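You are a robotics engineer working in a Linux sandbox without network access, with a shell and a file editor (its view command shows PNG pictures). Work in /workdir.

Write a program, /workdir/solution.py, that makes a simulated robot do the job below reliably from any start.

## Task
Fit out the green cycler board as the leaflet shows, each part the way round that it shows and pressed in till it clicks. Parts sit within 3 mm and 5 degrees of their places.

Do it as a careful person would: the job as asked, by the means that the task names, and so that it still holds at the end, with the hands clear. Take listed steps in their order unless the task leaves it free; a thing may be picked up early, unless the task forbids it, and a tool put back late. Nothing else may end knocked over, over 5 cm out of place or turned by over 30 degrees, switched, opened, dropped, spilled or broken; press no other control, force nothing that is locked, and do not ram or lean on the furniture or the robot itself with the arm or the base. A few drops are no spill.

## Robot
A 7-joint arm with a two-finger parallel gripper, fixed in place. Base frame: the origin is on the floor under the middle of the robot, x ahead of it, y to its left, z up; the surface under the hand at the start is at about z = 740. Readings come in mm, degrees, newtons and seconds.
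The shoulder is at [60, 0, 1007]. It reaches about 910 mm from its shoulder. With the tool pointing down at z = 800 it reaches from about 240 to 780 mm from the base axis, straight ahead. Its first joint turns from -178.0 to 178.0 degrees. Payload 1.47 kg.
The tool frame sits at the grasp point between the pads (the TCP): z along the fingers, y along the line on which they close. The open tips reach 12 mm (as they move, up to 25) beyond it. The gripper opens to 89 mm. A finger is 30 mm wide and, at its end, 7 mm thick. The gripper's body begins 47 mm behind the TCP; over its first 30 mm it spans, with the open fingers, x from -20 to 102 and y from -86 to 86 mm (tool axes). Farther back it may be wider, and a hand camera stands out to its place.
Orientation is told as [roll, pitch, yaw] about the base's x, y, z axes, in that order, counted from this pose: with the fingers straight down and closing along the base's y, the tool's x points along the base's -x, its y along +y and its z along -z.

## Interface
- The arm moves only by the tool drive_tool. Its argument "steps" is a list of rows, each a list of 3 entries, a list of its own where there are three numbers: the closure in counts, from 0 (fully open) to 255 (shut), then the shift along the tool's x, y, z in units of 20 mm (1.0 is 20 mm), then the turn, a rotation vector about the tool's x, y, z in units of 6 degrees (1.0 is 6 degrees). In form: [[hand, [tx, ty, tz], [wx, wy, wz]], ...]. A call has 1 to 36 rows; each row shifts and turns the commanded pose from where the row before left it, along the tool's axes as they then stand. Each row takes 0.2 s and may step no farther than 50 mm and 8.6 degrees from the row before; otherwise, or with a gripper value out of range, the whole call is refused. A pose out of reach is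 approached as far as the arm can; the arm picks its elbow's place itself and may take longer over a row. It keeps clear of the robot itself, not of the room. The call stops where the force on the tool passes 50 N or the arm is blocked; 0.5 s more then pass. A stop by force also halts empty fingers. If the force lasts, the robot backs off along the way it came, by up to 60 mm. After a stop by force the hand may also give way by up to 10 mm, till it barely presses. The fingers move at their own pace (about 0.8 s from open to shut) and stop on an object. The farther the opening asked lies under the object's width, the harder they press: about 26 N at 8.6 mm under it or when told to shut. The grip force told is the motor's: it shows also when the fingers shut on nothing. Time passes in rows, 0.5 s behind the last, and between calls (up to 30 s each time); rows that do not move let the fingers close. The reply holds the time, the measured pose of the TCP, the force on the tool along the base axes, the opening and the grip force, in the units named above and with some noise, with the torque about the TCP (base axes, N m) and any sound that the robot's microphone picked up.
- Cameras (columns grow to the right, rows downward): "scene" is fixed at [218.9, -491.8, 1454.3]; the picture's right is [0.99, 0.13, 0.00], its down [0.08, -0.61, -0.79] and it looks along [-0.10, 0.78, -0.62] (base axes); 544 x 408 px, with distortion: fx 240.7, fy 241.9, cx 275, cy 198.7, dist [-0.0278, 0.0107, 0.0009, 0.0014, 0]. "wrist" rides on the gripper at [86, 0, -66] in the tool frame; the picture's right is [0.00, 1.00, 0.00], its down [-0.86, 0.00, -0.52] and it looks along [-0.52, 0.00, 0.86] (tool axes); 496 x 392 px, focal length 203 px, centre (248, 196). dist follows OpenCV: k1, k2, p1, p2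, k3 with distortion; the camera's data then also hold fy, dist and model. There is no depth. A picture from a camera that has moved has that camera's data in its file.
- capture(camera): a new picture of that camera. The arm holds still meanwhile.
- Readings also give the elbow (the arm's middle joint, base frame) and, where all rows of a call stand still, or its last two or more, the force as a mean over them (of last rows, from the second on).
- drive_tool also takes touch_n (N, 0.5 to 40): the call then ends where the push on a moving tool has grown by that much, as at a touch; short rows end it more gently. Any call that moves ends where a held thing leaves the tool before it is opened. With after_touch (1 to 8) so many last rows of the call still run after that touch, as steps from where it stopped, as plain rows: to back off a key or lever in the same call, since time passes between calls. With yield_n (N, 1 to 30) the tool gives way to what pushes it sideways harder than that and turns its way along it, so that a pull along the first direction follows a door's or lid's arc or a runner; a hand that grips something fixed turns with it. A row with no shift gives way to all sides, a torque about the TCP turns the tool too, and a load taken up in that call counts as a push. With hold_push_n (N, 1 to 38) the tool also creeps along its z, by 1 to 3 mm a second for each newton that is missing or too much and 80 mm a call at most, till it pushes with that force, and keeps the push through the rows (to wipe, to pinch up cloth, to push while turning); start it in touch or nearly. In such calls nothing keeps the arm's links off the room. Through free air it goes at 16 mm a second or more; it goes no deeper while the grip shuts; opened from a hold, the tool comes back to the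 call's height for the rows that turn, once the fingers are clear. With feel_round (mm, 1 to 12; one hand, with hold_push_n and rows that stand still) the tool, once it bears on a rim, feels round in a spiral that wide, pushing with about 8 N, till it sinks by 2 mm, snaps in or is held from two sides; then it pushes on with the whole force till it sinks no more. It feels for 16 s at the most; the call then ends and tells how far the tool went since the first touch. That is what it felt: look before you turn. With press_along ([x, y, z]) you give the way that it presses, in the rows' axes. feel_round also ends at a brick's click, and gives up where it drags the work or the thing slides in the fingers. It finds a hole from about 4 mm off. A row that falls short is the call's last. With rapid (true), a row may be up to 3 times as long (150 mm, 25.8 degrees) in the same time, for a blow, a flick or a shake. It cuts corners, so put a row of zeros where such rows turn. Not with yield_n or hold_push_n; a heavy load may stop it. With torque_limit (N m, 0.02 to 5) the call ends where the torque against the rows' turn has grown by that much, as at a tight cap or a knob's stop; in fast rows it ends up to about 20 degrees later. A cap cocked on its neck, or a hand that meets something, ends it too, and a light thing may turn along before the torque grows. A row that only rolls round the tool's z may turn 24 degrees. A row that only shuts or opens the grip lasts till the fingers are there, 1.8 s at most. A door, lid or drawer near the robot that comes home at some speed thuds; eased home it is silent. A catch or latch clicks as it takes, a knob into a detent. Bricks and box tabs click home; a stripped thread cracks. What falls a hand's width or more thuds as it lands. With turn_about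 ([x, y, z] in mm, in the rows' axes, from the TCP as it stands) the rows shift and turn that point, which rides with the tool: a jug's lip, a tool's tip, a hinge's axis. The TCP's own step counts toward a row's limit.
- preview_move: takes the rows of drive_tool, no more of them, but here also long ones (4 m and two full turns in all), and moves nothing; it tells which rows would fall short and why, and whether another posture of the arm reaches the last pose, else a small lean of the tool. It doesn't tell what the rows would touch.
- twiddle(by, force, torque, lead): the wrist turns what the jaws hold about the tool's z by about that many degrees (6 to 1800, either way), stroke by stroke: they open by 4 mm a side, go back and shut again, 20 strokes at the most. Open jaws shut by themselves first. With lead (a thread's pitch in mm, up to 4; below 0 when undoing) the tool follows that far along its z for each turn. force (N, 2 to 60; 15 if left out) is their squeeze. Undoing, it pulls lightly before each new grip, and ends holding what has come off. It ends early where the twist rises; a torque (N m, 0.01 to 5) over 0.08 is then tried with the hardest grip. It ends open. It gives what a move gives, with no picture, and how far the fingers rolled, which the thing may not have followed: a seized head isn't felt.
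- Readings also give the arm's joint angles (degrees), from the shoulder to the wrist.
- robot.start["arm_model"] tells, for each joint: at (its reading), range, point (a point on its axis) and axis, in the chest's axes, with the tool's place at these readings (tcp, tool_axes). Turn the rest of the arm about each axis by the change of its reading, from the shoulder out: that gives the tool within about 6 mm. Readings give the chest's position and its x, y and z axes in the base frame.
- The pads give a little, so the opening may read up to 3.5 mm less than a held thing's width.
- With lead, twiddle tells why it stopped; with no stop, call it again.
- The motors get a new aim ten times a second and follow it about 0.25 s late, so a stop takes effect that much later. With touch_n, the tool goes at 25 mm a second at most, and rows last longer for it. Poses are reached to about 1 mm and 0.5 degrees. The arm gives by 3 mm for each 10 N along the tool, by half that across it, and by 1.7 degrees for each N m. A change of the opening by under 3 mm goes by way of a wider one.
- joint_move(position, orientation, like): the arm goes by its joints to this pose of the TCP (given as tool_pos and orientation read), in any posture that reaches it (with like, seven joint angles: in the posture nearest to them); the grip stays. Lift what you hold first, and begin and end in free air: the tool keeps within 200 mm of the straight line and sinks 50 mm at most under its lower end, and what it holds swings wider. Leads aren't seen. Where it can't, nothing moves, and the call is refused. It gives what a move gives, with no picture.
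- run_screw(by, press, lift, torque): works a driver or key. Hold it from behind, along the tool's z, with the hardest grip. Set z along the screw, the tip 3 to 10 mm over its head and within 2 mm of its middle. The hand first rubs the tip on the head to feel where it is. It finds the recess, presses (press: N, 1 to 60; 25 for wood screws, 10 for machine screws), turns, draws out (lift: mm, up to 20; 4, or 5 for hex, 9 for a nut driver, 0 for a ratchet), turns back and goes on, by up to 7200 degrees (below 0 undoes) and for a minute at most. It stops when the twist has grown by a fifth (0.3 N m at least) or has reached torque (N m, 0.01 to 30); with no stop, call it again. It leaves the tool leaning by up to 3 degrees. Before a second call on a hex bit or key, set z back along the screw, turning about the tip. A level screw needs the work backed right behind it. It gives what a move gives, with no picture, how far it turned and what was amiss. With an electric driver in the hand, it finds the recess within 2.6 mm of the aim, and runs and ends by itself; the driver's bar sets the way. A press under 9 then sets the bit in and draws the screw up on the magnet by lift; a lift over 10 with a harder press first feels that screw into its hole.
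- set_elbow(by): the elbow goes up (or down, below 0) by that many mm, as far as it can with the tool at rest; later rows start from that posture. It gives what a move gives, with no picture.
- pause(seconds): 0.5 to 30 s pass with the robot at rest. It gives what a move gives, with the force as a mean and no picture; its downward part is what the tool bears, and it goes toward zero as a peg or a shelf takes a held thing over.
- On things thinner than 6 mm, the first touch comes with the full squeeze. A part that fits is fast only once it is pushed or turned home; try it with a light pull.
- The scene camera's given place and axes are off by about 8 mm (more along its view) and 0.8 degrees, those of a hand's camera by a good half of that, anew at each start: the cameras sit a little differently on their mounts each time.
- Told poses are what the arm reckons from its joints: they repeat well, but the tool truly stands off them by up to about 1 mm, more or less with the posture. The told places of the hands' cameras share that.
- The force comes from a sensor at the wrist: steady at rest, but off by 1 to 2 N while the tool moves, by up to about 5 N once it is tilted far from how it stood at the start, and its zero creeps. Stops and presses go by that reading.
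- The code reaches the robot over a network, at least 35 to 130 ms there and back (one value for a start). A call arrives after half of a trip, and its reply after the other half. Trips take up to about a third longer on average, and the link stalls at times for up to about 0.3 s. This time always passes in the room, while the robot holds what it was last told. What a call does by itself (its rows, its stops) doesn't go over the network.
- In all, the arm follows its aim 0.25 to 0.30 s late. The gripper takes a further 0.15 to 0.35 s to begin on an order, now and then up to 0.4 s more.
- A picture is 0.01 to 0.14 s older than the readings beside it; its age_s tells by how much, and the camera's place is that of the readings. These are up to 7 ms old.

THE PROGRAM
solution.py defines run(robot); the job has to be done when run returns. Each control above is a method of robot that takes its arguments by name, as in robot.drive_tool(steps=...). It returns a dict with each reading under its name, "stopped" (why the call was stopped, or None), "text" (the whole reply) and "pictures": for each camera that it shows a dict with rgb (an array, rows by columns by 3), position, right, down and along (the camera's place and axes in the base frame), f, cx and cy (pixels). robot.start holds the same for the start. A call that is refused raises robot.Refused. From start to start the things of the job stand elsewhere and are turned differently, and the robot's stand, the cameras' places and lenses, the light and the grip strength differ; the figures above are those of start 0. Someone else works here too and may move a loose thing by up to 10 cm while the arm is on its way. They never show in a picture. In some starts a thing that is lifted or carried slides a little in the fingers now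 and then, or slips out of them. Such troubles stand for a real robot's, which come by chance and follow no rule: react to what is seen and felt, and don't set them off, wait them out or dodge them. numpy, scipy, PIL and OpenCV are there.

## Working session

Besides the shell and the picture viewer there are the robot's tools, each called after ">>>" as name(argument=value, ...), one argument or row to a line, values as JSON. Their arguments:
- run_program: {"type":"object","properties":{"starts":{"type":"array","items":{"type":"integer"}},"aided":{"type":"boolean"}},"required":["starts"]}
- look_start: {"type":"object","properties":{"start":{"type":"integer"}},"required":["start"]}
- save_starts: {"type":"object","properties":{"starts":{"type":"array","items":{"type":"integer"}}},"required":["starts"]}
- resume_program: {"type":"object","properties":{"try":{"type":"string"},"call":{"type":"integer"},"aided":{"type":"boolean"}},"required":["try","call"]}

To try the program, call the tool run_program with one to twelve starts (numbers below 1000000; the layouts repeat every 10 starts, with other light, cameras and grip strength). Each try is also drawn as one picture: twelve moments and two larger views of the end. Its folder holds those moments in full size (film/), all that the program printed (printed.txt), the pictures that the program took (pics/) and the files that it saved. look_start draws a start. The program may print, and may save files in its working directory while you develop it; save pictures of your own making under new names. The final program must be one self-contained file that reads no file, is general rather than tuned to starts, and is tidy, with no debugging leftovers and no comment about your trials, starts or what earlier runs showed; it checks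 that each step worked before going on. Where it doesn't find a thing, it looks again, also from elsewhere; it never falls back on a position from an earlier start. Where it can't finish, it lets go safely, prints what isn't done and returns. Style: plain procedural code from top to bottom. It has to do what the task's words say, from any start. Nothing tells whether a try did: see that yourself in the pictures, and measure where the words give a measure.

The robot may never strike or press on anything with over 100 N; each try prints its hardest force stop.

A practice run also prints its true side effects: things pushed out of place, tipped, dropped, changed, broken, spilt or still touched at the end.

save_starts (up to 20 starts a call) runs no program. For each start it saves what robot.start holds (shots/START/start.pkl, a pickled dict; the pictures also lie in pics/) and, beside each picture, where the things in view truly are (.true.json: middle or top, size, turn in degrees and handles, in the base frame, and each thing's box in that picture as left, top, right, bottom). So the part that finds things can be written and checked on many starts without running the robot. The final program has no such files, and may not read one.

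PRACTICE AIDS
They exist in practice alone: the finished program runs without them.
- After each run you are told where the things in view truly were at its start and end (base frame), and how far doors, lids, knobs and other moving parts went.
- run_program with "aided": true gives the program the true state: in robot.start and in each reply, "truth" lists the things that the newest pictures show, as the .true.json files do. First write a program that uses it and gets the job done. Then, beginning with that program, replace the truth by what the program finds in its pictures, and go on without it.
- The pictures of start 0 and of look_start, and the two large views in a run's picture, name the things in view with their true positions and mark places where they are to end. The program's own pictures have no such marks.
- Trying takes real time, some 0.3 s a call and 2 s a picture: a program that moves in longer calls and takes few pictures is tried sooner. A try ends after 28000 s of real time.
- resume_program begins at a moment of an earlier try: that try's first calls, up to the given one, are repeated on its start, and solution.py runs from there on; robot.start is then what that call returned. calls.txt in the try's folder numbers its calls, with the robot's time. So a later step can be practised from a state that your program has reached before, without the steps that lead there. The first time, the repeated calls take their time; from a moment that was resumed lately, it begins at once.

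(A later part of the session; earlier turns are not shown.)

View /tmp/wrist0.png

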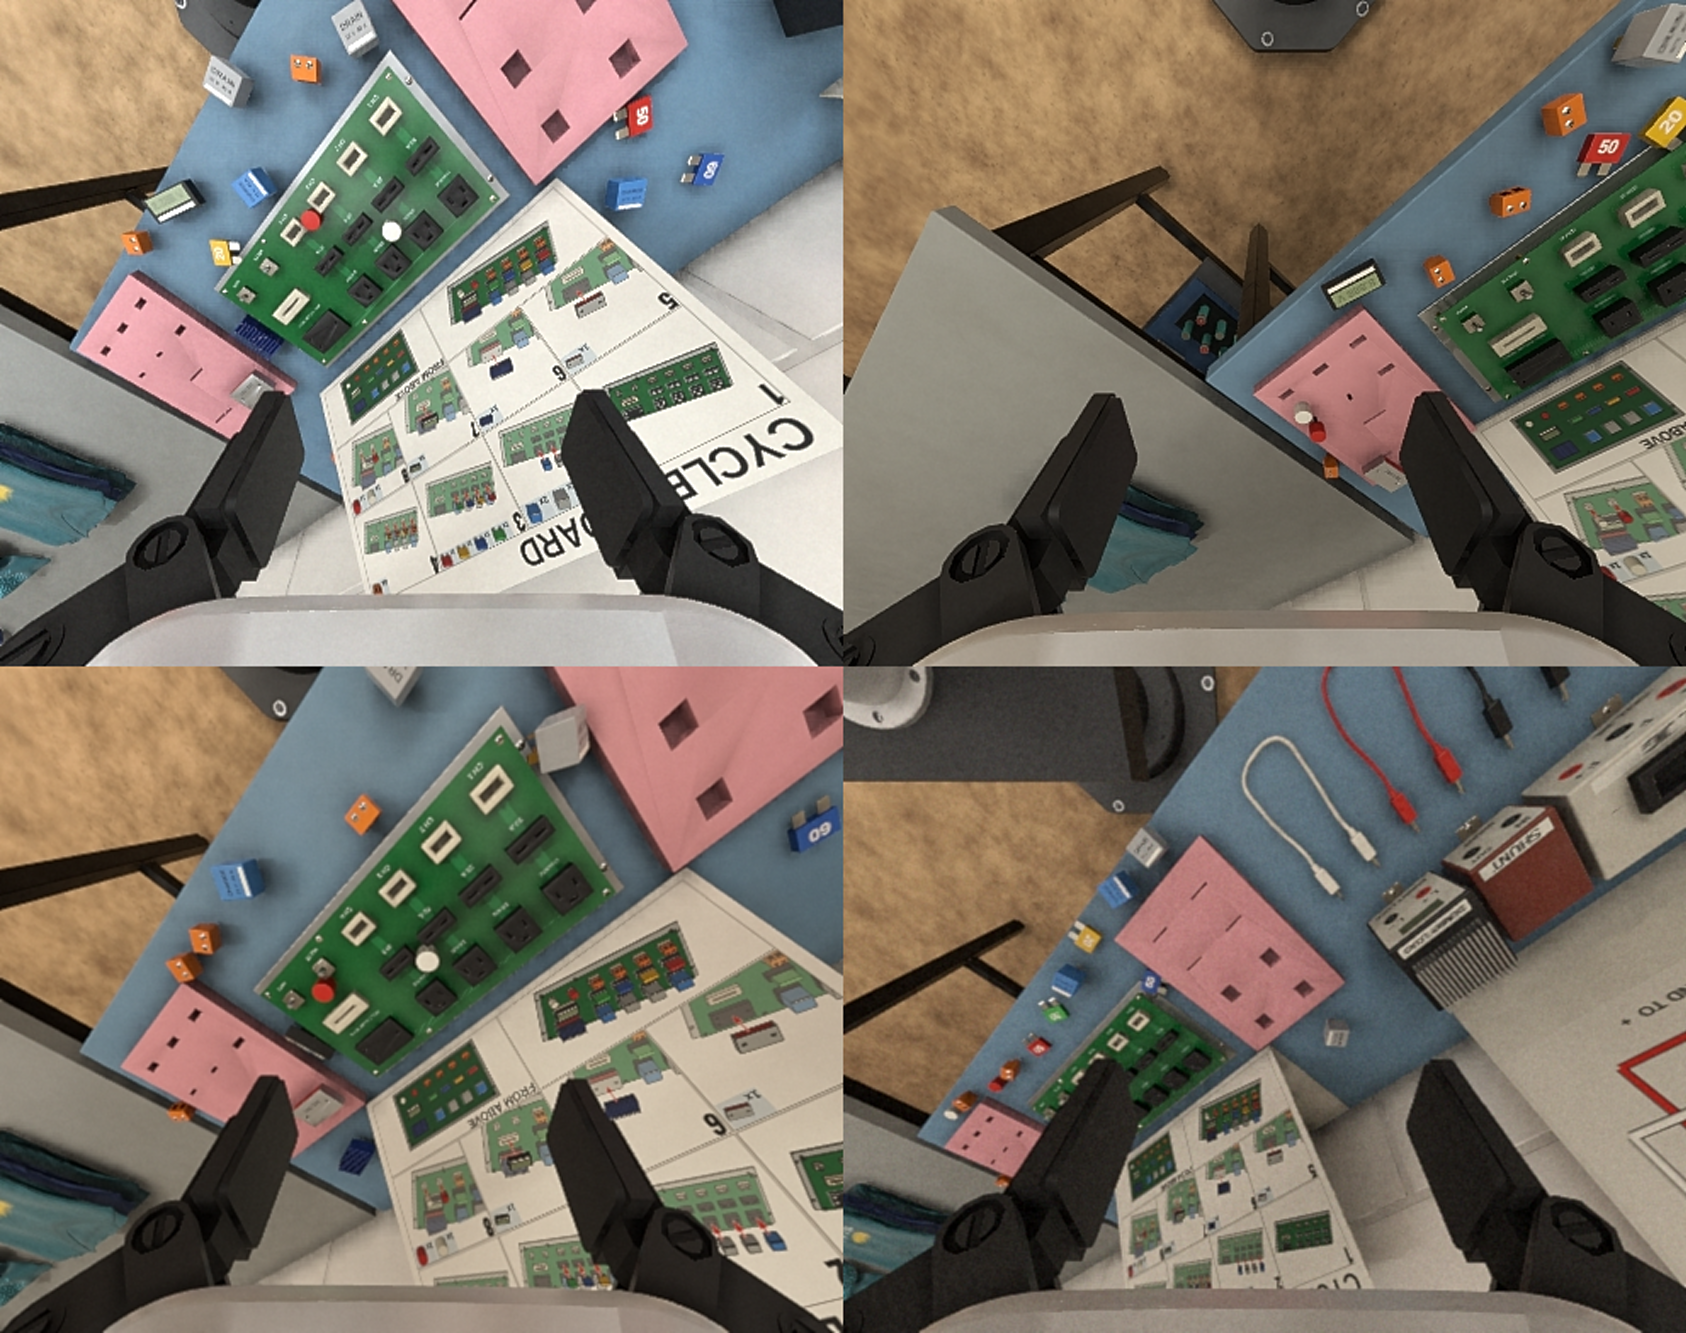

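View /tmp/wrist1.png

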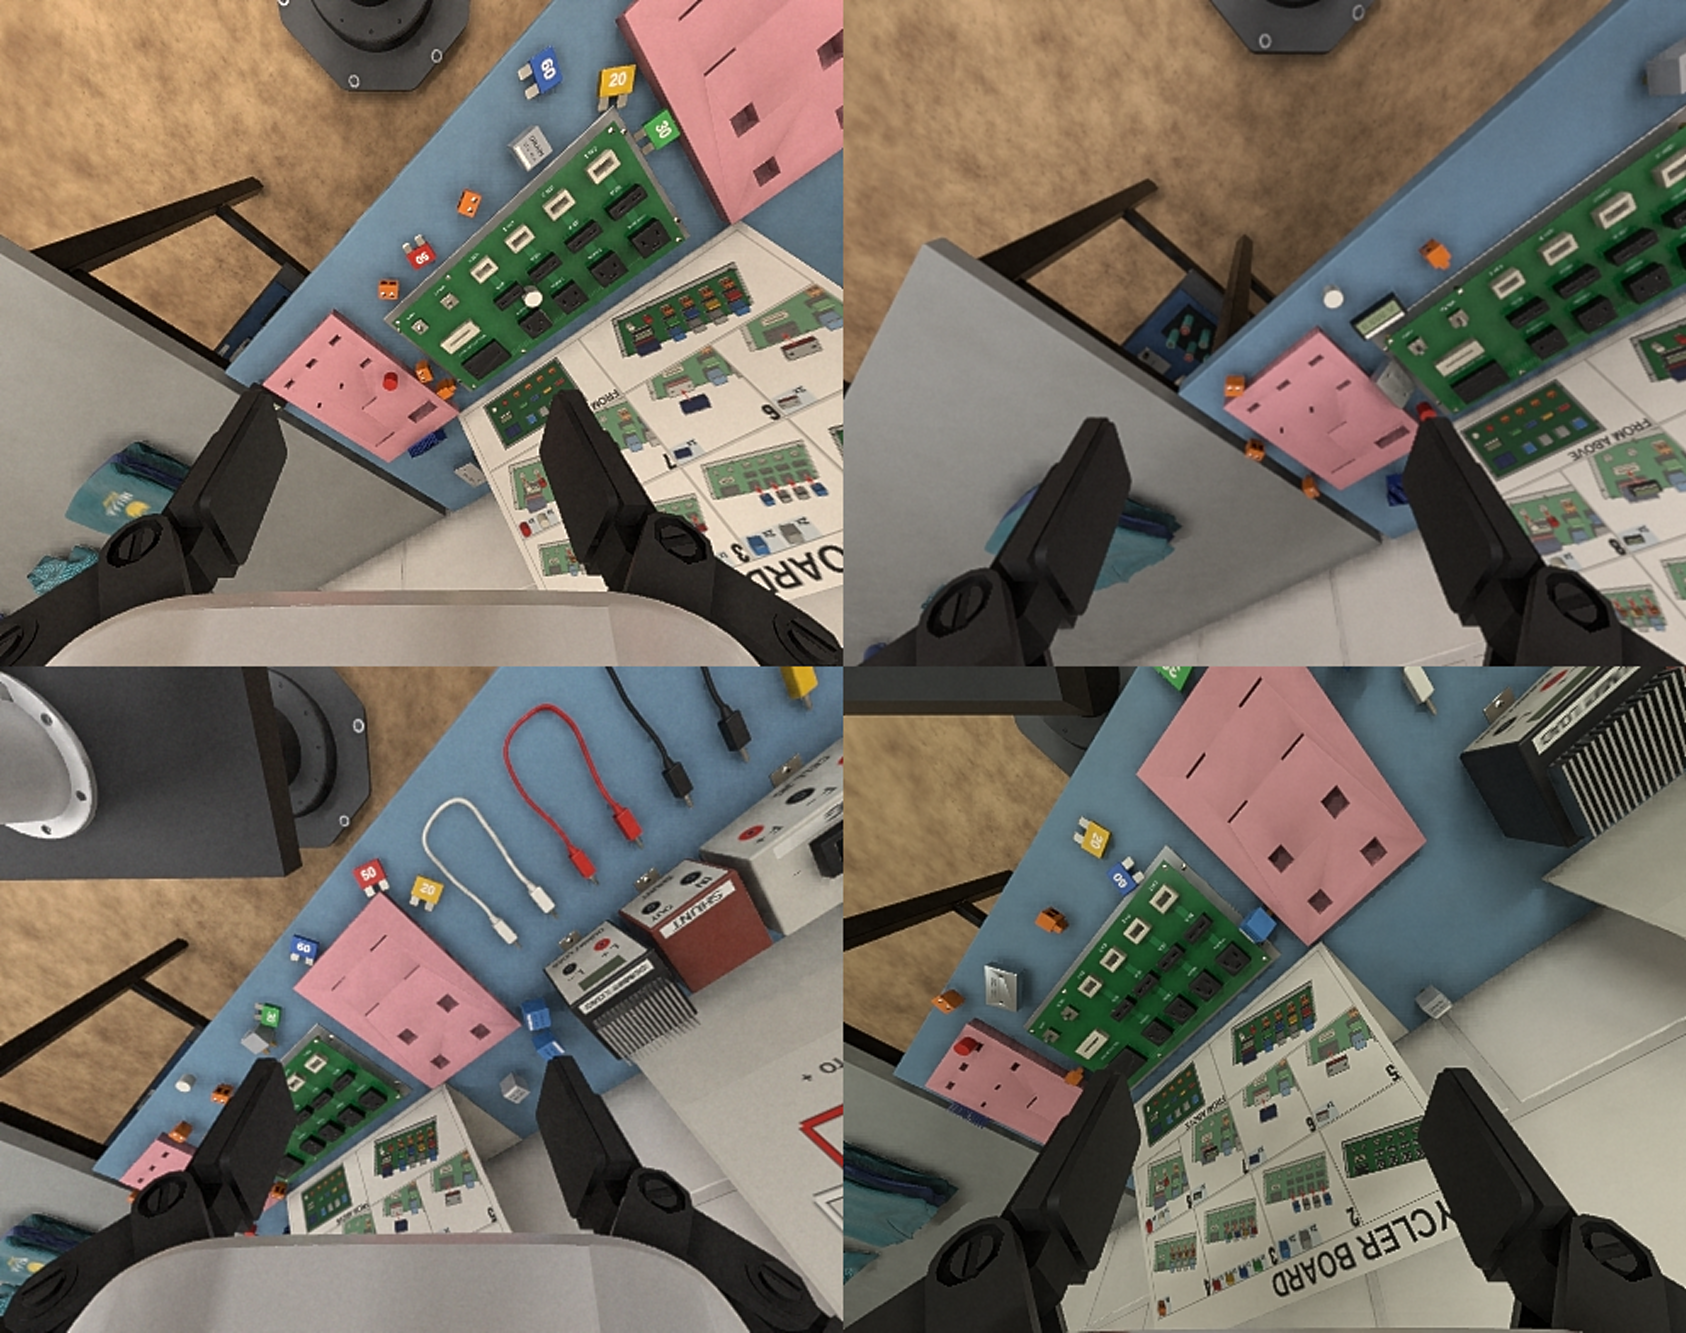

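View /tmp/scene0.png

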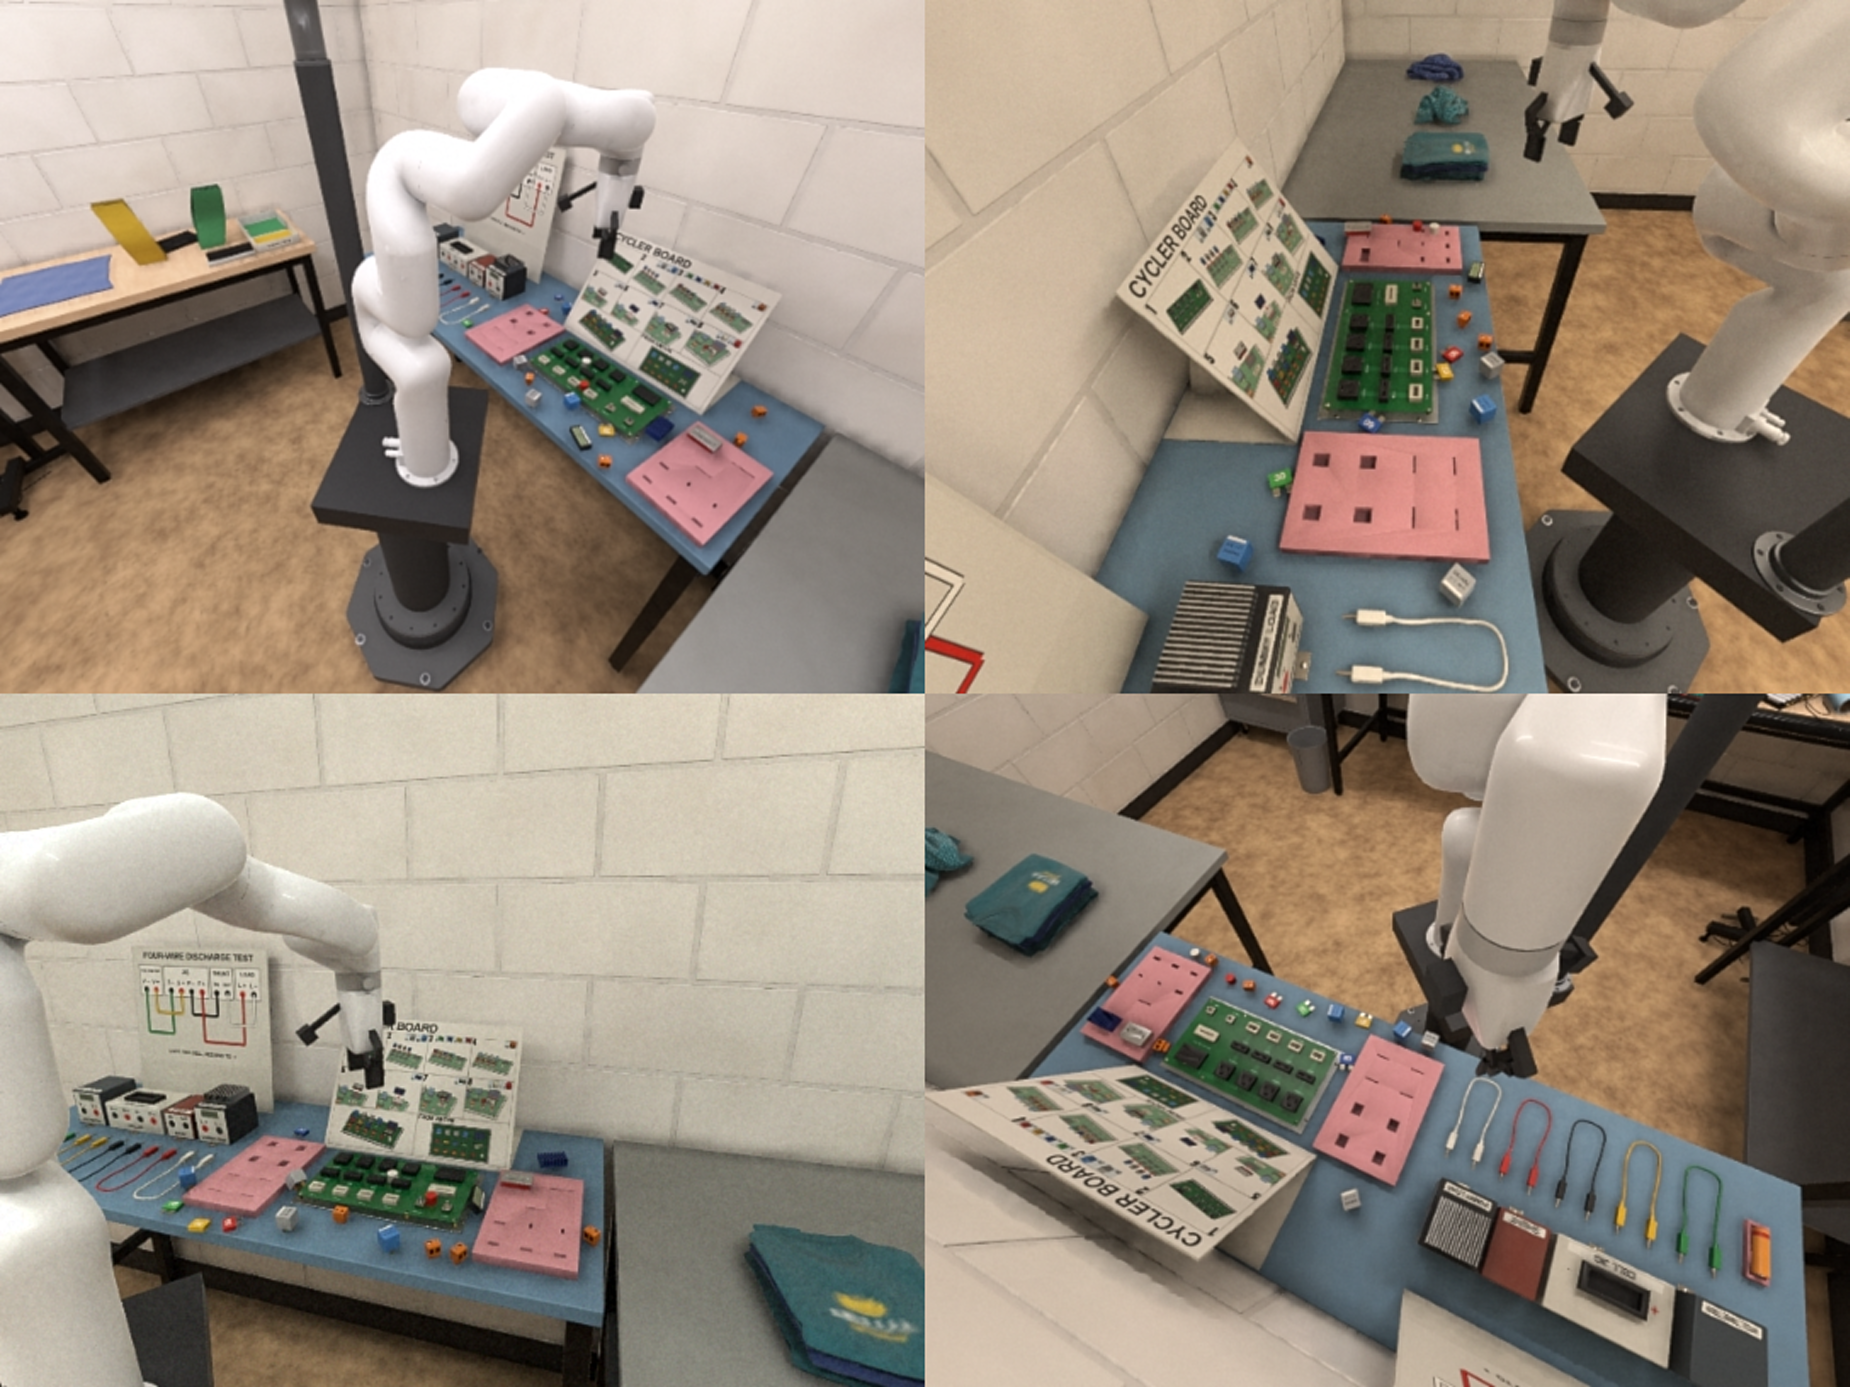

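```bash
cd /workdir; python3 -c "
import pickle,json
for i in range(12):
    s=pickle.load(open(f'shots/{i}/start.pkl','rb'))
    print('START',i,s['tool_pos'],s['orientation'],s['joint angles'],s['chest position'], s['pictures']['scene']['position'], s['pictures']['wrist']['f'])
    t=json.load(open(f'shots/{i}/pics/000_scene.true.json'))
    for th in sorted(t['things'],key=lambda t:t['name']):
        print('   ',th['name'],[int(v) for v in th['centre']],[int(v) for v in th['size']],int(th['yaw']),th['tilt'],[int(v) for v in th['foot_top_z']],[ (k,v) for k,v in th.items() if k not in ('name','centre','size','yaw','tilt','foot_top_z','box')] or '')
"
```

```text
START 0 [386.3, 356.1, 1071.2] [0.0, 0.0, 0.0] [47.5, 0.8, 0.0, 99.0, 0.0, 80.3, -132.5] [-0.0, 0.2, 1007.1] [ 218.9 -491.8 1454.3] 202.8
    blue fuse [343, 646, 744] [29, 9, 32] 179 90 [740, 749] 
    blue relay [356, 183, 758] [27, 27, 36] -150 0 [740, 776] 
    blue relay [363, 563, 758] [27, 27, 36] 97 0 [740, 776] 
    converter module [623, 112, 760] [58, 36, 20] -48 0 [750, 770] 
    display module [371, 89, 750] [56, 26, 21] 111 0 [740, 761] 
    green fuse [78, 477, 744] [29, 9, 32] -49 90 [740, 749] 
    grey relay [234, 299, 758] [27, 27, 36] 116 0 [740, 776] 
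    grey relay [269, 182, 758] [27, 27, 36] 54 0 [740, 776] 
    red fuse [298, 560, 744] [29, 9, 32] 23 90 [740, 749] 
    red knob [387, 237, 764] [20, 20, 17] 146 0 [756, 773] 
    terminal block [413, 34, 753] [22, 17, 26] -2 0 [740, 766] 
    terminal block [702, 127, 751] [22, 17, 26] -126 90 [740, 762] 
    terminal block [772, 214, 753] [22, 17, 26] 15 0 [740, 766] 
    terminal block [259, 251, 753] [22, 17, 26] 84 0 [740, 766] 
    white knob [399, 321, 764] [20, 20, 17] -23 0 [756, 773] 
    yellow fuse [429, 125, 747] [29, 9, 32] -2 95 [740, 754] 
START 1 [457.9, -69.1, 997.2] [0.0, 0.0, 0.1] [-96.7, -50.0, 64.5, 122.7, 43.9, 86.0, 132.9] [0.1, 0.1, 1006.8] [  55.7  644.9 1293.5] 202.8
    blue fuse [377, 395, 748] [29, 9, 32] -168 98 [740, 756] 
    blue relay [334, 633, 758] [27, 27, 36] 33 0 [740, 776] 
    blue relay [279, 271, 758] [27, 27, 36] 164 0 [740, 776] 
    converter module [781, 95, 760] [58, 36, 20] -131 0 [750, 770] 
    display module [508, 16, 750] [56, 26, 21] -59 0 [740, 761] 
    green fuse [384, 544, 744] [29, 9, 32] -112 90 [740, 749] 
    grey relay [145, 472, 758] [27, 27, 36] -175 0 [740, 776] 
    grey relay [325, 197, 758] [27, 27, 36] 172 0 [740, 776] 
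    red fuse [397, 209, 744] [29, 9, 32] -90 90 [740, 749] 
    red knob [698, -6, 765] [20, 20, 17] -10 0 [757, 774] 
    terminal block [775, 19, 753] [22, 17, 26] -172 0 [740, 766] 
    terminal block [369, 157, 753] [22, 17, 26] -145 0 [740, 766] 
    terminal block [431, 139, 753] [22, 17, 26] -72 0 [740, 766] 
    terminal block [493, 94, 753] [22, 17, 26] -147 0 [740, 766] 
    white knob [665, -25, 765] [20, 20, 17] -27 0 [757, 774] 
    yellow fuse [377, 254, 748] [29, 9, 32] -26 99 [740, 755] 
START 2 [459.1, 272.1, 987.0] [-0.1, 0.0, 0.0] [24.8, 1.9, 9.6, 111.4, -0.4, 66.8, -145.4] [-0.2, -0.1, 1007.1] [ 225.1 -491.3 1297.8] 202.8
    blue fuse [387, 584, 744] [29, 9, 32] 129 90 [740, 749] 
    blue relay [430, 118, 758] [27, 27, 36] -175 0 [740, 776] 
    blue relay [153, 479, 758] [27, 27, 36] 89 0 [740, 776] 
    converter module [699, 144, 760] [58, 36, 20] -45 0 [750, 770] 
    display module [606, 147, 752] [56, 26, 21] 52 45 [735, 768] 
    green fuse [122, 413, 744] [29, 9, 32] 142 90 [740, 749] 
    grey relay [299, 251, 758] [27, 27, 36] -131 0 [740, 776] 
    grey relay [337, 362, 758] [27, 27, 36] 130 55 [734, 782] 
    red fuse [216, 311, 744] [29, 9, 32] -93 90 [740, 749] 
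    red knob [533, 175, 764] [20, 20, 17] -107 0 [756, 773] 
    terminal block [514, 40, 753] [22, 17, 26] 15 0 [740, 766] 
    terminal block [484, 70, 753] [22, 17, 26] -7 0 [740, 766] 
    terminal block [718, -35, 753] [22, 17, 26] -82 0 [740, 766] 
    terminal block [382, 225, 753] [22, 17, 26] 136 0 [740, 766] 
    white knob [499, 276, 764] [20, 20, 17] -49 0 [756, 773] 
    yellow fuse [169, 339, 744] [29, 9, 32] -37 90 [740, 749] 
START 3 [254.2, 351.3, 1079.2] [0.1, -0.1, 0.1] [60.7, -15.1, 0.4, 114.2, 0.0, 80.8, -119.0] [0.2, 0.0, 1007.0] [ 398.4  495.7 1451.2] 202.8
    blue fuse [386, 206, 747] [29, 9, 32] -24 87 [739, 754] 
    blue relay [375, 102, 758] [27, 27, 36] 56 0 [740, 776] 
    blue relay [263, 190, 758] [27, 27, 36] -151 0 [740, 776] 
    converter module [769, 3, 760] [58, 36, 20] -45 0 [750, 770] 
    green fuse [431, 56, 744] [29, 9, 32] 109 90 [740, 749] 
    grey relay [455, 446, 758] [27, 27, 36] -4 0 [740, 776] 
    grey relay [221, 229, 758] [27, 27, 36] 134 0 [740, 776] 
    heat sink [829, -57, 761] [56, 34, 23] -45 0 [750, 773] 
    red fuse [491, 11, 744] [29, 9, 32] 126 90 [740, 749] 
    red knob [568, -73, 748] [20, 20, 17] -167 0 [740, 757] 
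    terminal block [812, -152, 753] [22, 17, 26] -60 0 [740, 766] 
    terminal block [531, -34, 753] [22, 17, 26] -20 0 [740, 766] 
    terminal block [598, -133, 753] [22, 17, 26] 30 0 [740, 766] 
    terminal block [728, 40, 748] [22, 17, 26] -127 90 [740, 757] 
    white knob [631, -172, 748] [20, 20, 17] 58 0 [740, 757] 
    yellow fuse [324, 128, 744] [29, 9, 32] 139 90 [740, 749] 
START 4 [377.8, 103.5, 1062.3] [-0.3, 0.1, -0.1] [65.9, -36.3, -34.8, 126.8, -20.0, 84.9, -141.3] [0.1, 0.1, 1007.0] [ 220.4 -640.5 1296.3] 202.8
    blue fuse [256, 215, 744] [29, 9, 32] -149 90 [740, 749] 
    blue relay [84, 486, 758] [27, 27, 36] -132 0 [740, 776] 
    blue relay [378, 612, 758] [27, 27, 36] -142 0 [740, 776] 
    converter module [810, 195, 750] [58, 36, 20] 42 0 [740, 760] 
    display module [634, -117, 749] [56, 26, 21] 50 29 [734, 765] 
    green fuse [303, 336, 746] [29, 9, 32] -135 73 [737, 755] 
    grey relay [226, 564, 758] [27, 27, 36] 173 0 [740, 776] 
    grey relay [314, 210, 758] [27, 27, 36] 41 0 [740, 776] 
    red fuse [421, 104, 744] [29, 9, 32] 123 90 [740, 749] 
    red knob [597, 65, 765] [20, 20, 17] -120 0 [757, 774] 
    terminal block [463, 68, 753] [22, 17, 26] -94 0 [740, 766] 
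    terminal block [586, 112, 753] [22, 17, 26] -159 0 [740, 766] 
    terminal block [620, 145, 751] [22, 17, 26] 153 90 [740, 762] 
    terminal block [364, 157, 753] [22, 17, 26] -20 0 [740, 766] 
    white knob [469, 238, 764] [20, 20, 17] -113 0 [756, 773] 
    yellow fuse [267, 286, 744] [29, 9, 32] -83 90 [740, 749] 
START 5 [458.3, -66.2, 1021.2] [0.0, 0.0, 0.1] [-94.8, -47.0, 62.4, 119.8, 40.5, 87.4, 135.4] [-0.0, -0.1, 1006.8] [  56.5  498.5 1452.6] 202.8
    blue fuse [180, 346, 744] [29, 9, 32] -37 90 [740, 749] 
    blue relay [328, 582, 758] [27, 27, 36] 107 0 [740, 776] 
    blue relay [319, 452, 766] [27, 27, 36] 135 0 [748, 784] 
    converter module [643, 91, 753] [58, 36, 20] -139 34 [734, 771] 
    display module [550, 58, 750] [56, 26, 21] 132 0 [740, 761] 
    green fuse [507, 624, 744] [29, 9, 32] 151 90 [740, 749] 
    grey relay [332, 246, 758] [27, 27, 36] 126 0 [740, 776] 
    grey relay [172, 414, 758] [27, 27, 36] -1 0 [740, 776] 
    red fuse [439, 599, 744] [29, 9, 32] 153 90 [740, 749] 
    red knob [694, 148, 748] [20, 20, 17] 129 0 [740, 757] 
    terminal block [482, 106, 751] [22, 17, 26] -133 90 [740, 762] 
    terminal block [843, 6, 753] [22, 17, 26] 29 0 [740, 766] 
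    terminal block [758, -77, 753] [22, 17, 26] -114 0 [740, 766] 
    terminal block [644, -101, 753] [22, 17, 26] 86 0 [740, 766] 
    white knob [528, 7, 748] [20, 20, 17] -159 0 [740, 757] 
    yellow fuse [442, 518, 744] [29, 9, 32] 81 90 [740, 749] 
START 6 [176.5, 356.2, 1040.9] [0.0, 0.0, 0.0] [72.8, -20.3, -0.8, 125.0, -0.3, 75.3, -107.8] [-0.1, 0.1, 1007.0] [ 225.6 -492.4 1456.1] 202.8
    blue fuse [245, 221, 744] [29, 9, 32] 69 90 [740, 749] 
    blue relay [373, 524, 758] [27, 27, 36] -137 0 [740, 776] 
    blue relay [324, 499, 758] [27, 27, 36] 18 0 [740, 776] 
    converter module [835, -52, 753] [58, 36, 20] -133 33 [734, 771] 
    display module [716, -40, 760] [56, 26, 21] -45 0 [750, 771] 
    green fuse [332, 157, 744] [29, 9, 32] 161 90 [740, 749] 
    grey relay [450, 490, 758] [27, 27, 36] -34 0 [740, 776] 
    grey relay [368, 145, 753] [27, 27, 36] -161 90 [740, 767] 
    red fuse [165, 308, 744] [29, 9, 32] -67 90 [740, 749] 
    red knob [875, -6, 748] [20, 20, 17] 16 0 [740, 757] 
    terminal block [728, -177, 753] [22, 17, 26] 47 0 [740, 766] 
    terminal block [549, -28, 753] [22, 17, 26] 34 0 [740, 766] 
    terminal block [465, 65, 753] [22, 17, 26] -113 0 [740, 766] 
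    terminal block [717, 91, 753] [22, 17, 26] -122 0 [740, 766] 
    white knob [449, 12, 748] [20, 20, 17] -39 0 [740, 757] 
    yellow fuse [181, 363, 744] [29, 9, 32] -111 90 [740, 749] 
START 7 [315.2, 396.4, 1074.3] [0.0, 0.0, -0.1] [56.0, -1.5, 1.2, 101.0, 0.1, 80.5, -122.7] [0.1, 0.1, 1007.0] [ 398.7 -642.1 1453.8] 202.8
    blue fuse [310, 244, 747] [29, 9, 32] 34 92 [740, 754] 
    blue relay [359, 387, 756] [27, 27, 36] 44 52 [734, 777] 
    blue relay [128, 459, 758] [27, 27, 36] 147 0 [740, 776] 
    converter module [443, 64, 750] [58, 36, 20] -21 0 [740, 760] 
    display module [800, 148, 750] [56, 26, 21] -26 0 [740, 761] 
    green fuse [137, 319, 744] [29, 9, 32] 52 90 [740, 749] 
    grey relay [110, 354, 758] [27, 27, 36] -42 0 [740, 776] 
    grey relay [461, 608, 758] [27, 27, 36] 143 0 [740, 776] 
    red fuse [68, 385, 744] [29, 9, 32] -43 90 [740, 749] 
    red knob [528, -13, 765] [20, 20, 17] -144 0 [757, 774] 
    terminal block [591, 113, 755] [22, 17, 26] 134 40 [738, 772] 
    terminal block [359, 152, 751] [22, 17, 26] -94 90 [740, 762] 
    terminal block [757, 123, 753] [22, 17, 26] -135 0 [740, 766] 
    terminal block [462, -13, 753] [22, 17, 26] 28 0 [740, 766] 
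    white knob [761, 49, 765] [20, 20, 17] 160 0 [757, 774] 
    yellow fuse [271, 215, 744] [29, 9, 32] -33 90 [740, 749] 
START 8 [470.1, 62.8, 1086.6] [0.0, -0.1, 0.0] [88.6, -33.5, -59.5, 108.7, -28.4, 89.8, -146.1] [0.0, -0.2, 1007.2] [ 221.2 -639.9 1298.1] 202.8
    blue fuse [190, 328, 744] [29, 9, 32] 48 90 [740, 749] 
    blue relay [412, 619, 758] [27, 27, 36] 93 0 [740, 776] 
    blue relay [194, 507, 758] [27, 27, 36] 18 0 [740, 776] 
    converter module [519, 86, 750] [58, 36, 20] -139 0 [740, 760] 
    display module [777, 152, 755] [56, 26, 21] 31 18 [735, 774] 
    grey relay [414, 445, 758] [27, 27, 36] -131 0 [740, 776] 
    grey relay [370, 400, 758] [27, 27, 36] -125 47 [733, 782] 
    heat sink [758, 85, 761] [56, 34, 23] -45 0 [750, 773] 
    red fuse [330, 271, 744] [29, 9, 32] 174 90 [740, 749] 
    red knob [650, 220, 764] [20, 20, 17] 112 0 [756, 773] 
    terminal block [894, 145, 753] [22, 17, 26] 88 0 [740, 766] 
    terminal block [565, -48, 753] [22, 17, 26] 59 0 [740, 766] 
    terminal block [780, 24, 753] [22, 17, 26] -126 0 [740, 766] 
    terminal block [624, -104, 753] [22, 17, 26] 86 0 [740, 766] 
    white knob [450, 66, 748] [20, 20, 17] 81 0 [740, 757] 
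    yellow fuse [353, 219, 744] [29, 9, 32] -52 90 [740, 749] 
START 9 [408.3, 218.1, 1066.2] [0.0, 0.0, 0.0] [54.3, -14.2, -19.4, 114.5, -4.8, 78.9, -143.7] [-0.0, 0.0, 1006.9] [  55.7  648.2 1452.1] 202.8
    blue fuse [134, 323, 744] [29, 9, 32] 15 90 [740, 749] 
    blue relay [375, 136, 753] [27, 27, 36] 117 90 [740, 767] 
    blue relay [100, 446, 755] [27, 27, 36] 132 82 [739, 772] 
    converter module [442, 105, 754] [58, 36, 20] -115 11 [738, 770] 
    display module [517, 59, 754] [56, 26, 21] -175 39 [735, 773] 
    green fuse [429, 563, 744] [29, 9, 32] -156 90 [740, 749] 
    grey relay [294, 614, 758] [27, 27, 36] 84 0 [740, 776] 
    grey relay [214, 558, 758] [27, 27, 36] -24 0 [740, 776] 
    red fuse [336, 367, 745] [29, 9, 32] 44 77 [738, 753] 
    red knob [499, 138, 764] [20, 20, 17] 42 0 [756, 773] 
    terminal block [616, -147, 753] [22, 17, 26] 27 0 [740, 766] 
    terminal block [307, 194, 753] [22, 17, 26] -69 0 [740, 766] 
    terminal block [658, -108, 748] [22, 17, 26] 27 90 [740, 757] 
    terminal block [821, 171, 753] [22, 17, 26] 32 0 [740, 766] 
    white knob [577, 91, 750] [20, 20, 17] 56 90 [737, 762] 
    yellow fuse [254, 248, 744] [29, 9, 32] 147 90 [740, 749] 
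START 10 [244.1, 352.7, 1041.2] [0.0, 0.0, 0.0] [63.3, -15.8, -0.7, 121.0, -0.2, 74.8, -117.4] [0.0, -0.0, 1007.1] [ 222.  -493.6 1452.7] 202.8
    blue fuse [343, 646, 744] [29, 9, 32] 179 90 [740, 749] 
    blue relay [356, 183, 758] [27, 27, 36] -150 0 [740, 776] 
    blue relay [363, 563, 758] [27, 27, 36] 97 0 [740, 776] 
    converter module [623, 112, 760] [58, 36, 20] -48 0 [750, 770] 
    display module [371, 89, 750] [56, 26, 21] 111 0 [740, 761] 
    green fuse [78, 477, 744] [29, 9, 32] -49 90 [740, 749] 
    grey relay [234, 299, 758] [27, 27, 36] 116 0 [740, 776] 
    grey relay [269, 182, 758] [27, 27, 36] 54 0 [740, 776] 
    red fuse [298, 560, 744] [29, 9, 32] 23 90 [740, 749] 
    red knob [387, 237, 764] [20, 20, 17] 146 0 [756, 773] 
    terminal block [413, 34, 753] [22, 17, 26] -2 0 [740, 766] 
    terminal block [702, 127, 751] [22, 17, 26] -126 90 [740, 762] 
    terminal block [772, 214, 753] [22, 17, 26] 15 0 [740, 766] 
    terminal block [259, 251, 753] [22, 17, 26] 84 0 [740, 766] 
    white knob [399, 321, 764] [20, 20, 17] -23 0 [756, 773] 
    yellow fuse [429, 125, 747] [29, 9, 32] -2 95 [740, 754] 
START 11 [464.6, 121.9, 993.6] [0.0, 0.0, 0.0] [96.8, -32.8, -67.0, 121.4, -31.0, 75.1, -137.6] [0.0, 0.1, 1007.0] [ 221.5  495.8 1291.2] 202.8
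    blue fuse [377, 395, 748] [29, 9, 32] -168 98 [740, 756] 
    blue relay [334, 633, 758] [27, 27, 36] 33 0 [740, 776] 
    blue relay [279, 271, 758] [27, 27, 36] 164 0 [740, 776] 
    converter module [781, 95, 760] [58, 36, 20] -131 0 [750, 770] 
    display module [508, 16, 750] [56, 26, 21] -59 0 [740, 761] 
    green fuse [384, 544, 744] [29, 9, 32] -112 90 [740, 749] 
    grey relay [145, 472, 758] [27, 27, 36] -175 0 [740, 776] 
    grey relay [325, 197, 758] [27, 27, 36] 172 0 [740, 776] 
    red fuse [397, 209, 744] [29, 9, 32] -90 90 [740, 749] 
    red knob [698, -6, 765] [20, 20, 17] -10 0 [757, 774] 
    terminal block [775, 19, 753] [22, 17, 26] -172 0 [740, 766] 
    terminal block [369, 157, 753] [22, 17, 26] -145 0 [740, 766] 
    terminal block [431, 139, 753] [22, 17, 26] -72 0 [740, 766] 
    terminal block [493, 94, 753] [22, 17, 26] -147 0 [740, 766] 
    white knob [665, -25, 765] [20, 20, 17] -27 0 [757, 774] 
    yellow fuse [377, 254, 748] [29, 9, 32] -26 99 [740, 755] 
```

```bash
mkdir -p /workdir/dev; cd /workdir; cat > dev/base.py <<'EOF'
import numpy as np, cv2, pickle
from scipy.spatial.transform import Rotation as Rot
R0=np.diag([-1.,1.,-1.])
def ori2R(o): return Rot.from_euler('xyz',o,degrees=True).as_matrix()@R0
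def R2ori(R): return Rot.from_matrix(R@R0.T).as_euler('xyz',degrees=True)
def unit(v): v=np.asarray(v,float); return v/np.linalg.norm(v)
CAM_P=np.array([86,0,-66.]); CAM_R=np.array([[0,1,0],[-0.8552,0,-0.5183],[-0.5183,0,0.8552]]).T
def tool_for_cam(eye,target,down):
    a=unit(np.array(target,float)-eye); r=unit(np.cross(down,a)); d=np.cross(a,r)
    Rc=np.stack([r,d,a],1); R=Rc@CAM_R.T
    return np.array(eye,float)-R@CAM_P,R
class S: pass
def init(robot):
    S.r=robot; S.last=robot.start; S.hand=0; S.p=np.array(S.last['tool_pos']); S.R=ori2R(S.last['orientation'])
def rows_to(p,R,step=45,ang=8):
    n=int(max(1,np.ceil(np.linalg.norm(p-S.p)/step),np.ceil(np.degrees(Rot.from_matrix(S.R.T@R).magnitude())/ang)))
    rv=Rot.from_matrix(S.R.T@R).as_rotvec()/n; rows=[]; Rc=S.R.copy()
    for i in range(n):
        rows.append([int(S.hand),list(Rc.T@(p-S.p)/n/20),list(np.degrees(rv)/6)]); Rc=Rc@Rot.from_rotvec(rv).as_matrix()
    return rows
def upd(r):
    S.last=r; S.p=np.array(r['tool_pos']); S.R=ori2R(r['orientation']); return r
def move(p,R,**k):
    rows=rows_to(np.array(p,float),R)
    for i in range(0,len(rows),36): r=upd(S.r.drive_tool(steps=rows[i:i+36],**k))
    return r
def jmove(p,R,**k):
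    return upd(S.r.joint_move(position=[float(v) for v in p],orientation=[float(v) for v in R2ori(R)],**k))
EOF
cat dev/base.py > solution.py; cat >> solution.py <<'EOF'
def run(robot):
    init(robot)
    print(robot.start.get('truth'))
    v=unit([1,1,0]); u=unit([1,-1,0]); z=np.array([0,0,1.])
    bc=np.array([440,250,750.])
    out=[]
    def shot(p,R):
        try:
            r=move(p,R)
        except robot.Refused as e:
            print(e); return
        print(r['text']); print('err',S.p-p, list(r['pictures'].keys()) if r.get('pictures') else None)
        r=robot.capture(camera='wrist'); out.append(r)
    # camera x (tool x) toward robot
    def Rd(yaw): return ori2R([0,0,yaw])
    shot(bc-v*60+z*250,Rd(45))
    shot(bc-v*0+z*130,Rd(45))
    for du in (-90,0,90):
        shot(bc+u*du+v*20+z*75,Rd(45))
    for du in (-110,0,110):
        p,R=tool_for_cam(bc+u*du-v*30+z*260,bc+u*du+v*170+z*110,v+z)
        shot(p,R)
    pickle.dump(out,open('out.pkl','wb'))
EOF
```

```text
(no output)
```

>>> run_program(
  starts=[0],
  aided=true,
)

```text
start 0: the program ran to its end; ended at 11 s after 16 calls; force stops 0; side effects: none; picture: runs/002_start0/film.png
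truly, at the start (base frame, mm): blue relay middle [356.0, 183.0, 758.0], turned -150.0 degrees; red fuse middle [298.0, 560.0, 744.0], turned 23.0 degrees; terminal block middle [413.0, 34.0, 753.0], turned -2.0 degrees; grey relay middle [234.0, 299.0, 758.0], turned 116.0 degrees; yellow fuse middle [429.0, 125.0, 747.0], turned -2.0 degrees; terminal block middle [702.0, 127.0, 751.0], turned -126.0 degrees; grey relay middle [269.0, 182.0, 758.0], turned 54.0 degrees; blue fuse middle [343.0, 646.0, 744.0], turned 179.0 degrees; terminal block middle [772.0, 214.0, 753.0], turned 15.0 degrees; blue relay middle [363.0, 563.0, 758.0], turned 97.0 degrees; green fuse middle [78.0, 477.0, 744.0], turned -49.0 degrees; terminal block middle [259.0, 251.0, 753.0], turned 84.0 degrees; converter module middle [623.0, 112.0, 760.0], turned -48.0 degrees; display module middle [371.0, 89.0, 750.0], turned 111.0 degrees; red knob middle [387.0, 237.0, 764.0], turned 146.0 degrees; white knob middle [399.0, 321.0, 764.0], turned -23.0 degrees
truly, at the end (base frame, mm): blue relay middle [356.0, 183.0, 758.0], turned -150.0 degrees; terminal block middle [413.0, 34.0, 753.0], turned -2.0 degrees; yellow fuse middle [429.0, 125.0, 747.0], turned -2.0 degrees; terminal block middle [702.0, 127.0, 751.0], turned -126.0 degrees; terminal block middle [772.0, 214.0, 753.0], turned 15.0 degrees; blue relay middle [363.0, 563.0, 758.0], turned 97.0 degrees; converter module middle [623.0, 112.0, 760.0], turned -48.0 degrees; display module middle [371.0, 89.0, 750.0], turned 111.0 degrees; white knob middle [399.0, 321.0, 764.0], turned -23.0 degrees; heat sink middle [541.0, 136.0, 751.0], turned 46.0 degrees; cycler board leaflet middle [567.0, 416.0, 873.0], turned -45.0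 degrees; module holder middle [593.0, 28.0, 752.0], turned -48.0 degrees
t the tool's z of: [340.0, -30.0]
chest position: [0.1, 0.2, 1007.1]
chest axes: [[1.0, 0.0, -0.0001], [0.0, 1.0, 0.0], [0.0001, 0.0, 1.0]]
err [ 1.39747468  0.01825407 -0.9       ] None
t: 5.7
tool_pos: [453.5, 263.9, 825.0]
orientation: [0.1, 0.2, 44.9]
ft_force: [-0.3, -0.1, -0.2]
ft_torque: [0.01, -0.02, 0.0]
opening: 88.9
finger_force: 0.1
joint angles: [146.5, -37.0, -107.8, 123.4, -45.2, 53.8, -159.4]
elbow: [244.9, -63.2, 1231.0]
joints allow a turn about the tool's z of: [350.0, -20.0]
chest position: [-0.0, 0.1, 1007.1]
chest axes: [[1.0, -0.0001, 0.0], [0.0001, 1.0, 0.0], [0.0, 0.0, 1.0]]
err [-0.64213562 -0.24213562  0.        ] None
t: 6.9
tool_pos: [518.3, 201.2, 826.2]
orientation: [-0.1, -0.2, 45.0]
ft_force: [0.0, 0.2, 0.1]
ft_torque: [-0.03, 0.0, 0.0]
opening: 88.9
finger_force: 0.0
joint angles: [140.1, -42.8, -108.6, 117.2, -49.4, 57.9, -167.9]
elbow: [254.0, -97.0, 1211.0]
joints allow a turn about the tool's z of: [360.0, -10.0]
chest position: [-0.0, 0.2, 1007.1]
chest axes: [[1.0, 0.0, 0.0], [0.0, 1.0, 0.0], [0.0, 0.0, 1.0]]
err [0.51825407 0.69747468 1.2       ] None
t: 8.7
tool_pos: [414.0, 379.9, 980.9]
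orientation: [-0.2, -21.8, 44.9]
ft_force: [0.3, 0.1, 0.0]
ft_torque: [-0.01, 0.05, 0.02]
opening: 88.9
finger_force: 0.1
joint angles: [133.0, -29.4, -77.8, 124.8, -45.0, 46.9, -146.2]
elbow: [189.0, -63.0, 1267.9]
joints allow a turn about the tool's z of: [350.0, -40.0]
chest position: [-0.0, 0.2, 1007.1]
chest axes: [[1.0, 0.0, 0.0], [0.0, 1.0, 0.0], [0.0, 0.0, 1.0]]
err [-0.83918911 -0.50268097  0.03868   ] None
t: 10.0
tool_pos: [493.0, 303.7, 980.2]
orientation: [0.4, -22.1, 45.0]
ft_force: [0.0, 0.3, -0.1]
ft_torque: [-0.05, 0.01, 0.0]
opening: 88.9
finger_force: 0.0
joint angles: [125.0, -36.9, -81.0, 122.6, -47.3, 48.4, -158.6]
elbow: [199.1, -109.1, 1246.0]
joints allow a turn about the tool's z of: [360.0, -20.0]
chest position: [-0.0, 0.2, 1007.1]
chest axes: [[1.0, 0.0, 0.0], [0.0, 1.0, 0.0], [0.0, 0.0, 1.0]]
err [ 0.37906496  1.07906496 -0.66132   ] None
t: 11.2
tool_pos: [570.8, 224.2, 980.6]
orientation: [0.0, -21.8, 45.3]
ft_force: [-0.2, 0.5, 0.3]
ft_torque: [-0.07, 0.01, -0.01]
opening: 88.9
finger_force: 0.1
joint angles: [123.1, -44.1, -86.6, 114.6, -49.5, 53.3, -170.8]
elbow: [214.2, -139.9, 1219.9]
joints allow a turn about the tool's z of: [360.0, -10.0]
chest position: [-0.1, 0.2, 1007.1]
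chest axes: [[1.0, 0.0, 0.0001], [0.0, 1.0, 0.0], [-0.0001, 0.0, 1.0]]
err [ 0.39731903 -0.63918911 -0.26132   ] None
```

```bash
cd /workdir; ls -R runs/002_start0 | head -60; cat runs/002_start0/calls.txt | cut -c1-200; head -c 300 runs/002_start0/printed.txt; python3 -c "
import pickle,cv2,numpy as np
o=pickle.load(open('runs/002_start0/out.pkl','rb'))
print(o[0].keys())
for i,r in enumerate(o):
    im=r['pictures']['wrist']['rgb'][:,:,::-1]
    cv2.imwrite(f'/tmp/e{i}.png',cv2.resize(im[::-1,::-1],None,fx=3,fy=3,interpolation=cv2.INTER_CUBIC))
    print([t['name'] for t in r['truth']])
print([t for t in o[1]['truth'] if 'hold' in t['name'] or 'board' in t['name'] or 'sock' in t['name']])
"
```

```text
runs/002_start0:
calls.txt
film
film.png
out.pkl
pics
printed.txt
solution.py

runs/002_start0/film:
00_0s.png
01_0s.png
02_6s.png
03_6s.png
04_6s.png
05_6s.png
06_11s.png
07_11s.png
08_11s.png
09_11s.png
10_11s.png
11_11s.png

runs/002_start0/pics:
000_scene.json
000_scene.png
000_wrist.json
000_wrist.png
002_wrist.json
002_wrist.png
004_wrist.json
004_wrist.png
006_wrist.json
006_wrist.png
009_wrist.json
009_wrist.png
011_wrist.json
011_wrist.png
013_wrist.json
013_wrist.png
015_wrist.json
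015_wrist.png
018_wrist.json
018_wrist.png
1 2.0 s drive_tool
2 2.1 s capture
3 3.2 s drive_tool
4 3.3 s capture
5 4.5 s drive_tool
6 4.5 s capture
7 5.7 s drive_tool
8 5.7 s capture
9 6.9 s drive_tool
10 7.0 s capture
11 8.7 s drive_tool
12 8.8 s capture
13 10.0 s drive_tool
14 10.0 s capture
15 11.2 s drive_tool
16 11.2 s capture
[{'name': 'blue relay', 'centre': [356.0, 183.0, 758.0], 'size': [27.0, 27.0, 36.0], 'yaw': -150.0, 'tilt': 0, 'foot_top_z': [740.0, 776.0]}, {'name': 'red fuse', 'centre': [298.0, 560.0, 744.0], 'size': [29.0, 9.0, 32.0], 'yaw': 23.0, 'tilt': 90, 'foot_top_z': [740.0, 749.0]}, {'name': 'terminal bldict_keys(['stopped', 'text', 'taken', 'truth', 'pictures'])
['blue relay', 'red fuse', 'terminal block', 'grey relay', 'yellow fuse', 'terminal block', 'grey relay', 'blue fuse', 'terminal block', 'blue relay', 'green fuse', 'terminal block', 'converter module', 'display module', 'red knob', 'white knob']
['blue relay', 'red fuse', 'terminal block', 'grey relay', 'yellow fuse', 'terminal block', 'grey relay', 'blue fuse', 'terminal block', 'blue relay', 'green fuse', 'terminal block', 'converter module', 'display module', 'red knob', 'white knob']
['blue relay', 'red fuse', 'terminal block', 'grey relay', 'yellow fuse', 'terminal block', 'grey relay', 'blue fuse', 'terminal block', 'blue relay', 'green fuse', 'terminal block', 'converter module', 'display module', 'red knob', 'white knob']
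['blue relay', 'terminal block', 'grey relay', 'yellow fuse', 'terminal block', 'grey relay', 'blue fuse', 'terminal block', 'blue relay', 'green fuse', 'terminal block', 'converter module', 'display module', 'red knob', 'white knob', 'heat sink']
['blue relay', 'terminal block', 'grey relay', 'yellow fuse', 'terminal block', 'grey relay', 'blue fuse', 'terminal block', 'blue relay', 'green fuse', 'terminal block', 'converter module', 'display module', 'red knob', 'white knob', 'heat sink']
['blue relay', 'red fuse', 'terminal block', 'grey relay', 'yellow fuse', 'terminal block', 'grey relay', 'blue fuse', 'terminal block', 'blue relay', 'green fuse', 'terminal block', 'converter module', 'display module', 'red knob', 'white knob']
['blue relay', 'red fuse', 'terminal block', 'grey relay', 'yellow fuse', 'terminal block', 'grey relay', 'blue fuse', 'terminal block', 'blue relay', 'green fuse', 'terminal block', 'converter module', 'display module', 'red knob', 'white knob']
['blue relay', 'terminal block', 'grey relay', 'yellow fuse', 'terminal block', 'grey relay', 'blue fuse', 'terminal block', 'blue relay', 'green fuse', 'terminal block', 'converter module', 'display module', 'red knob', 'white knob', 'heat sink']
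[]
```

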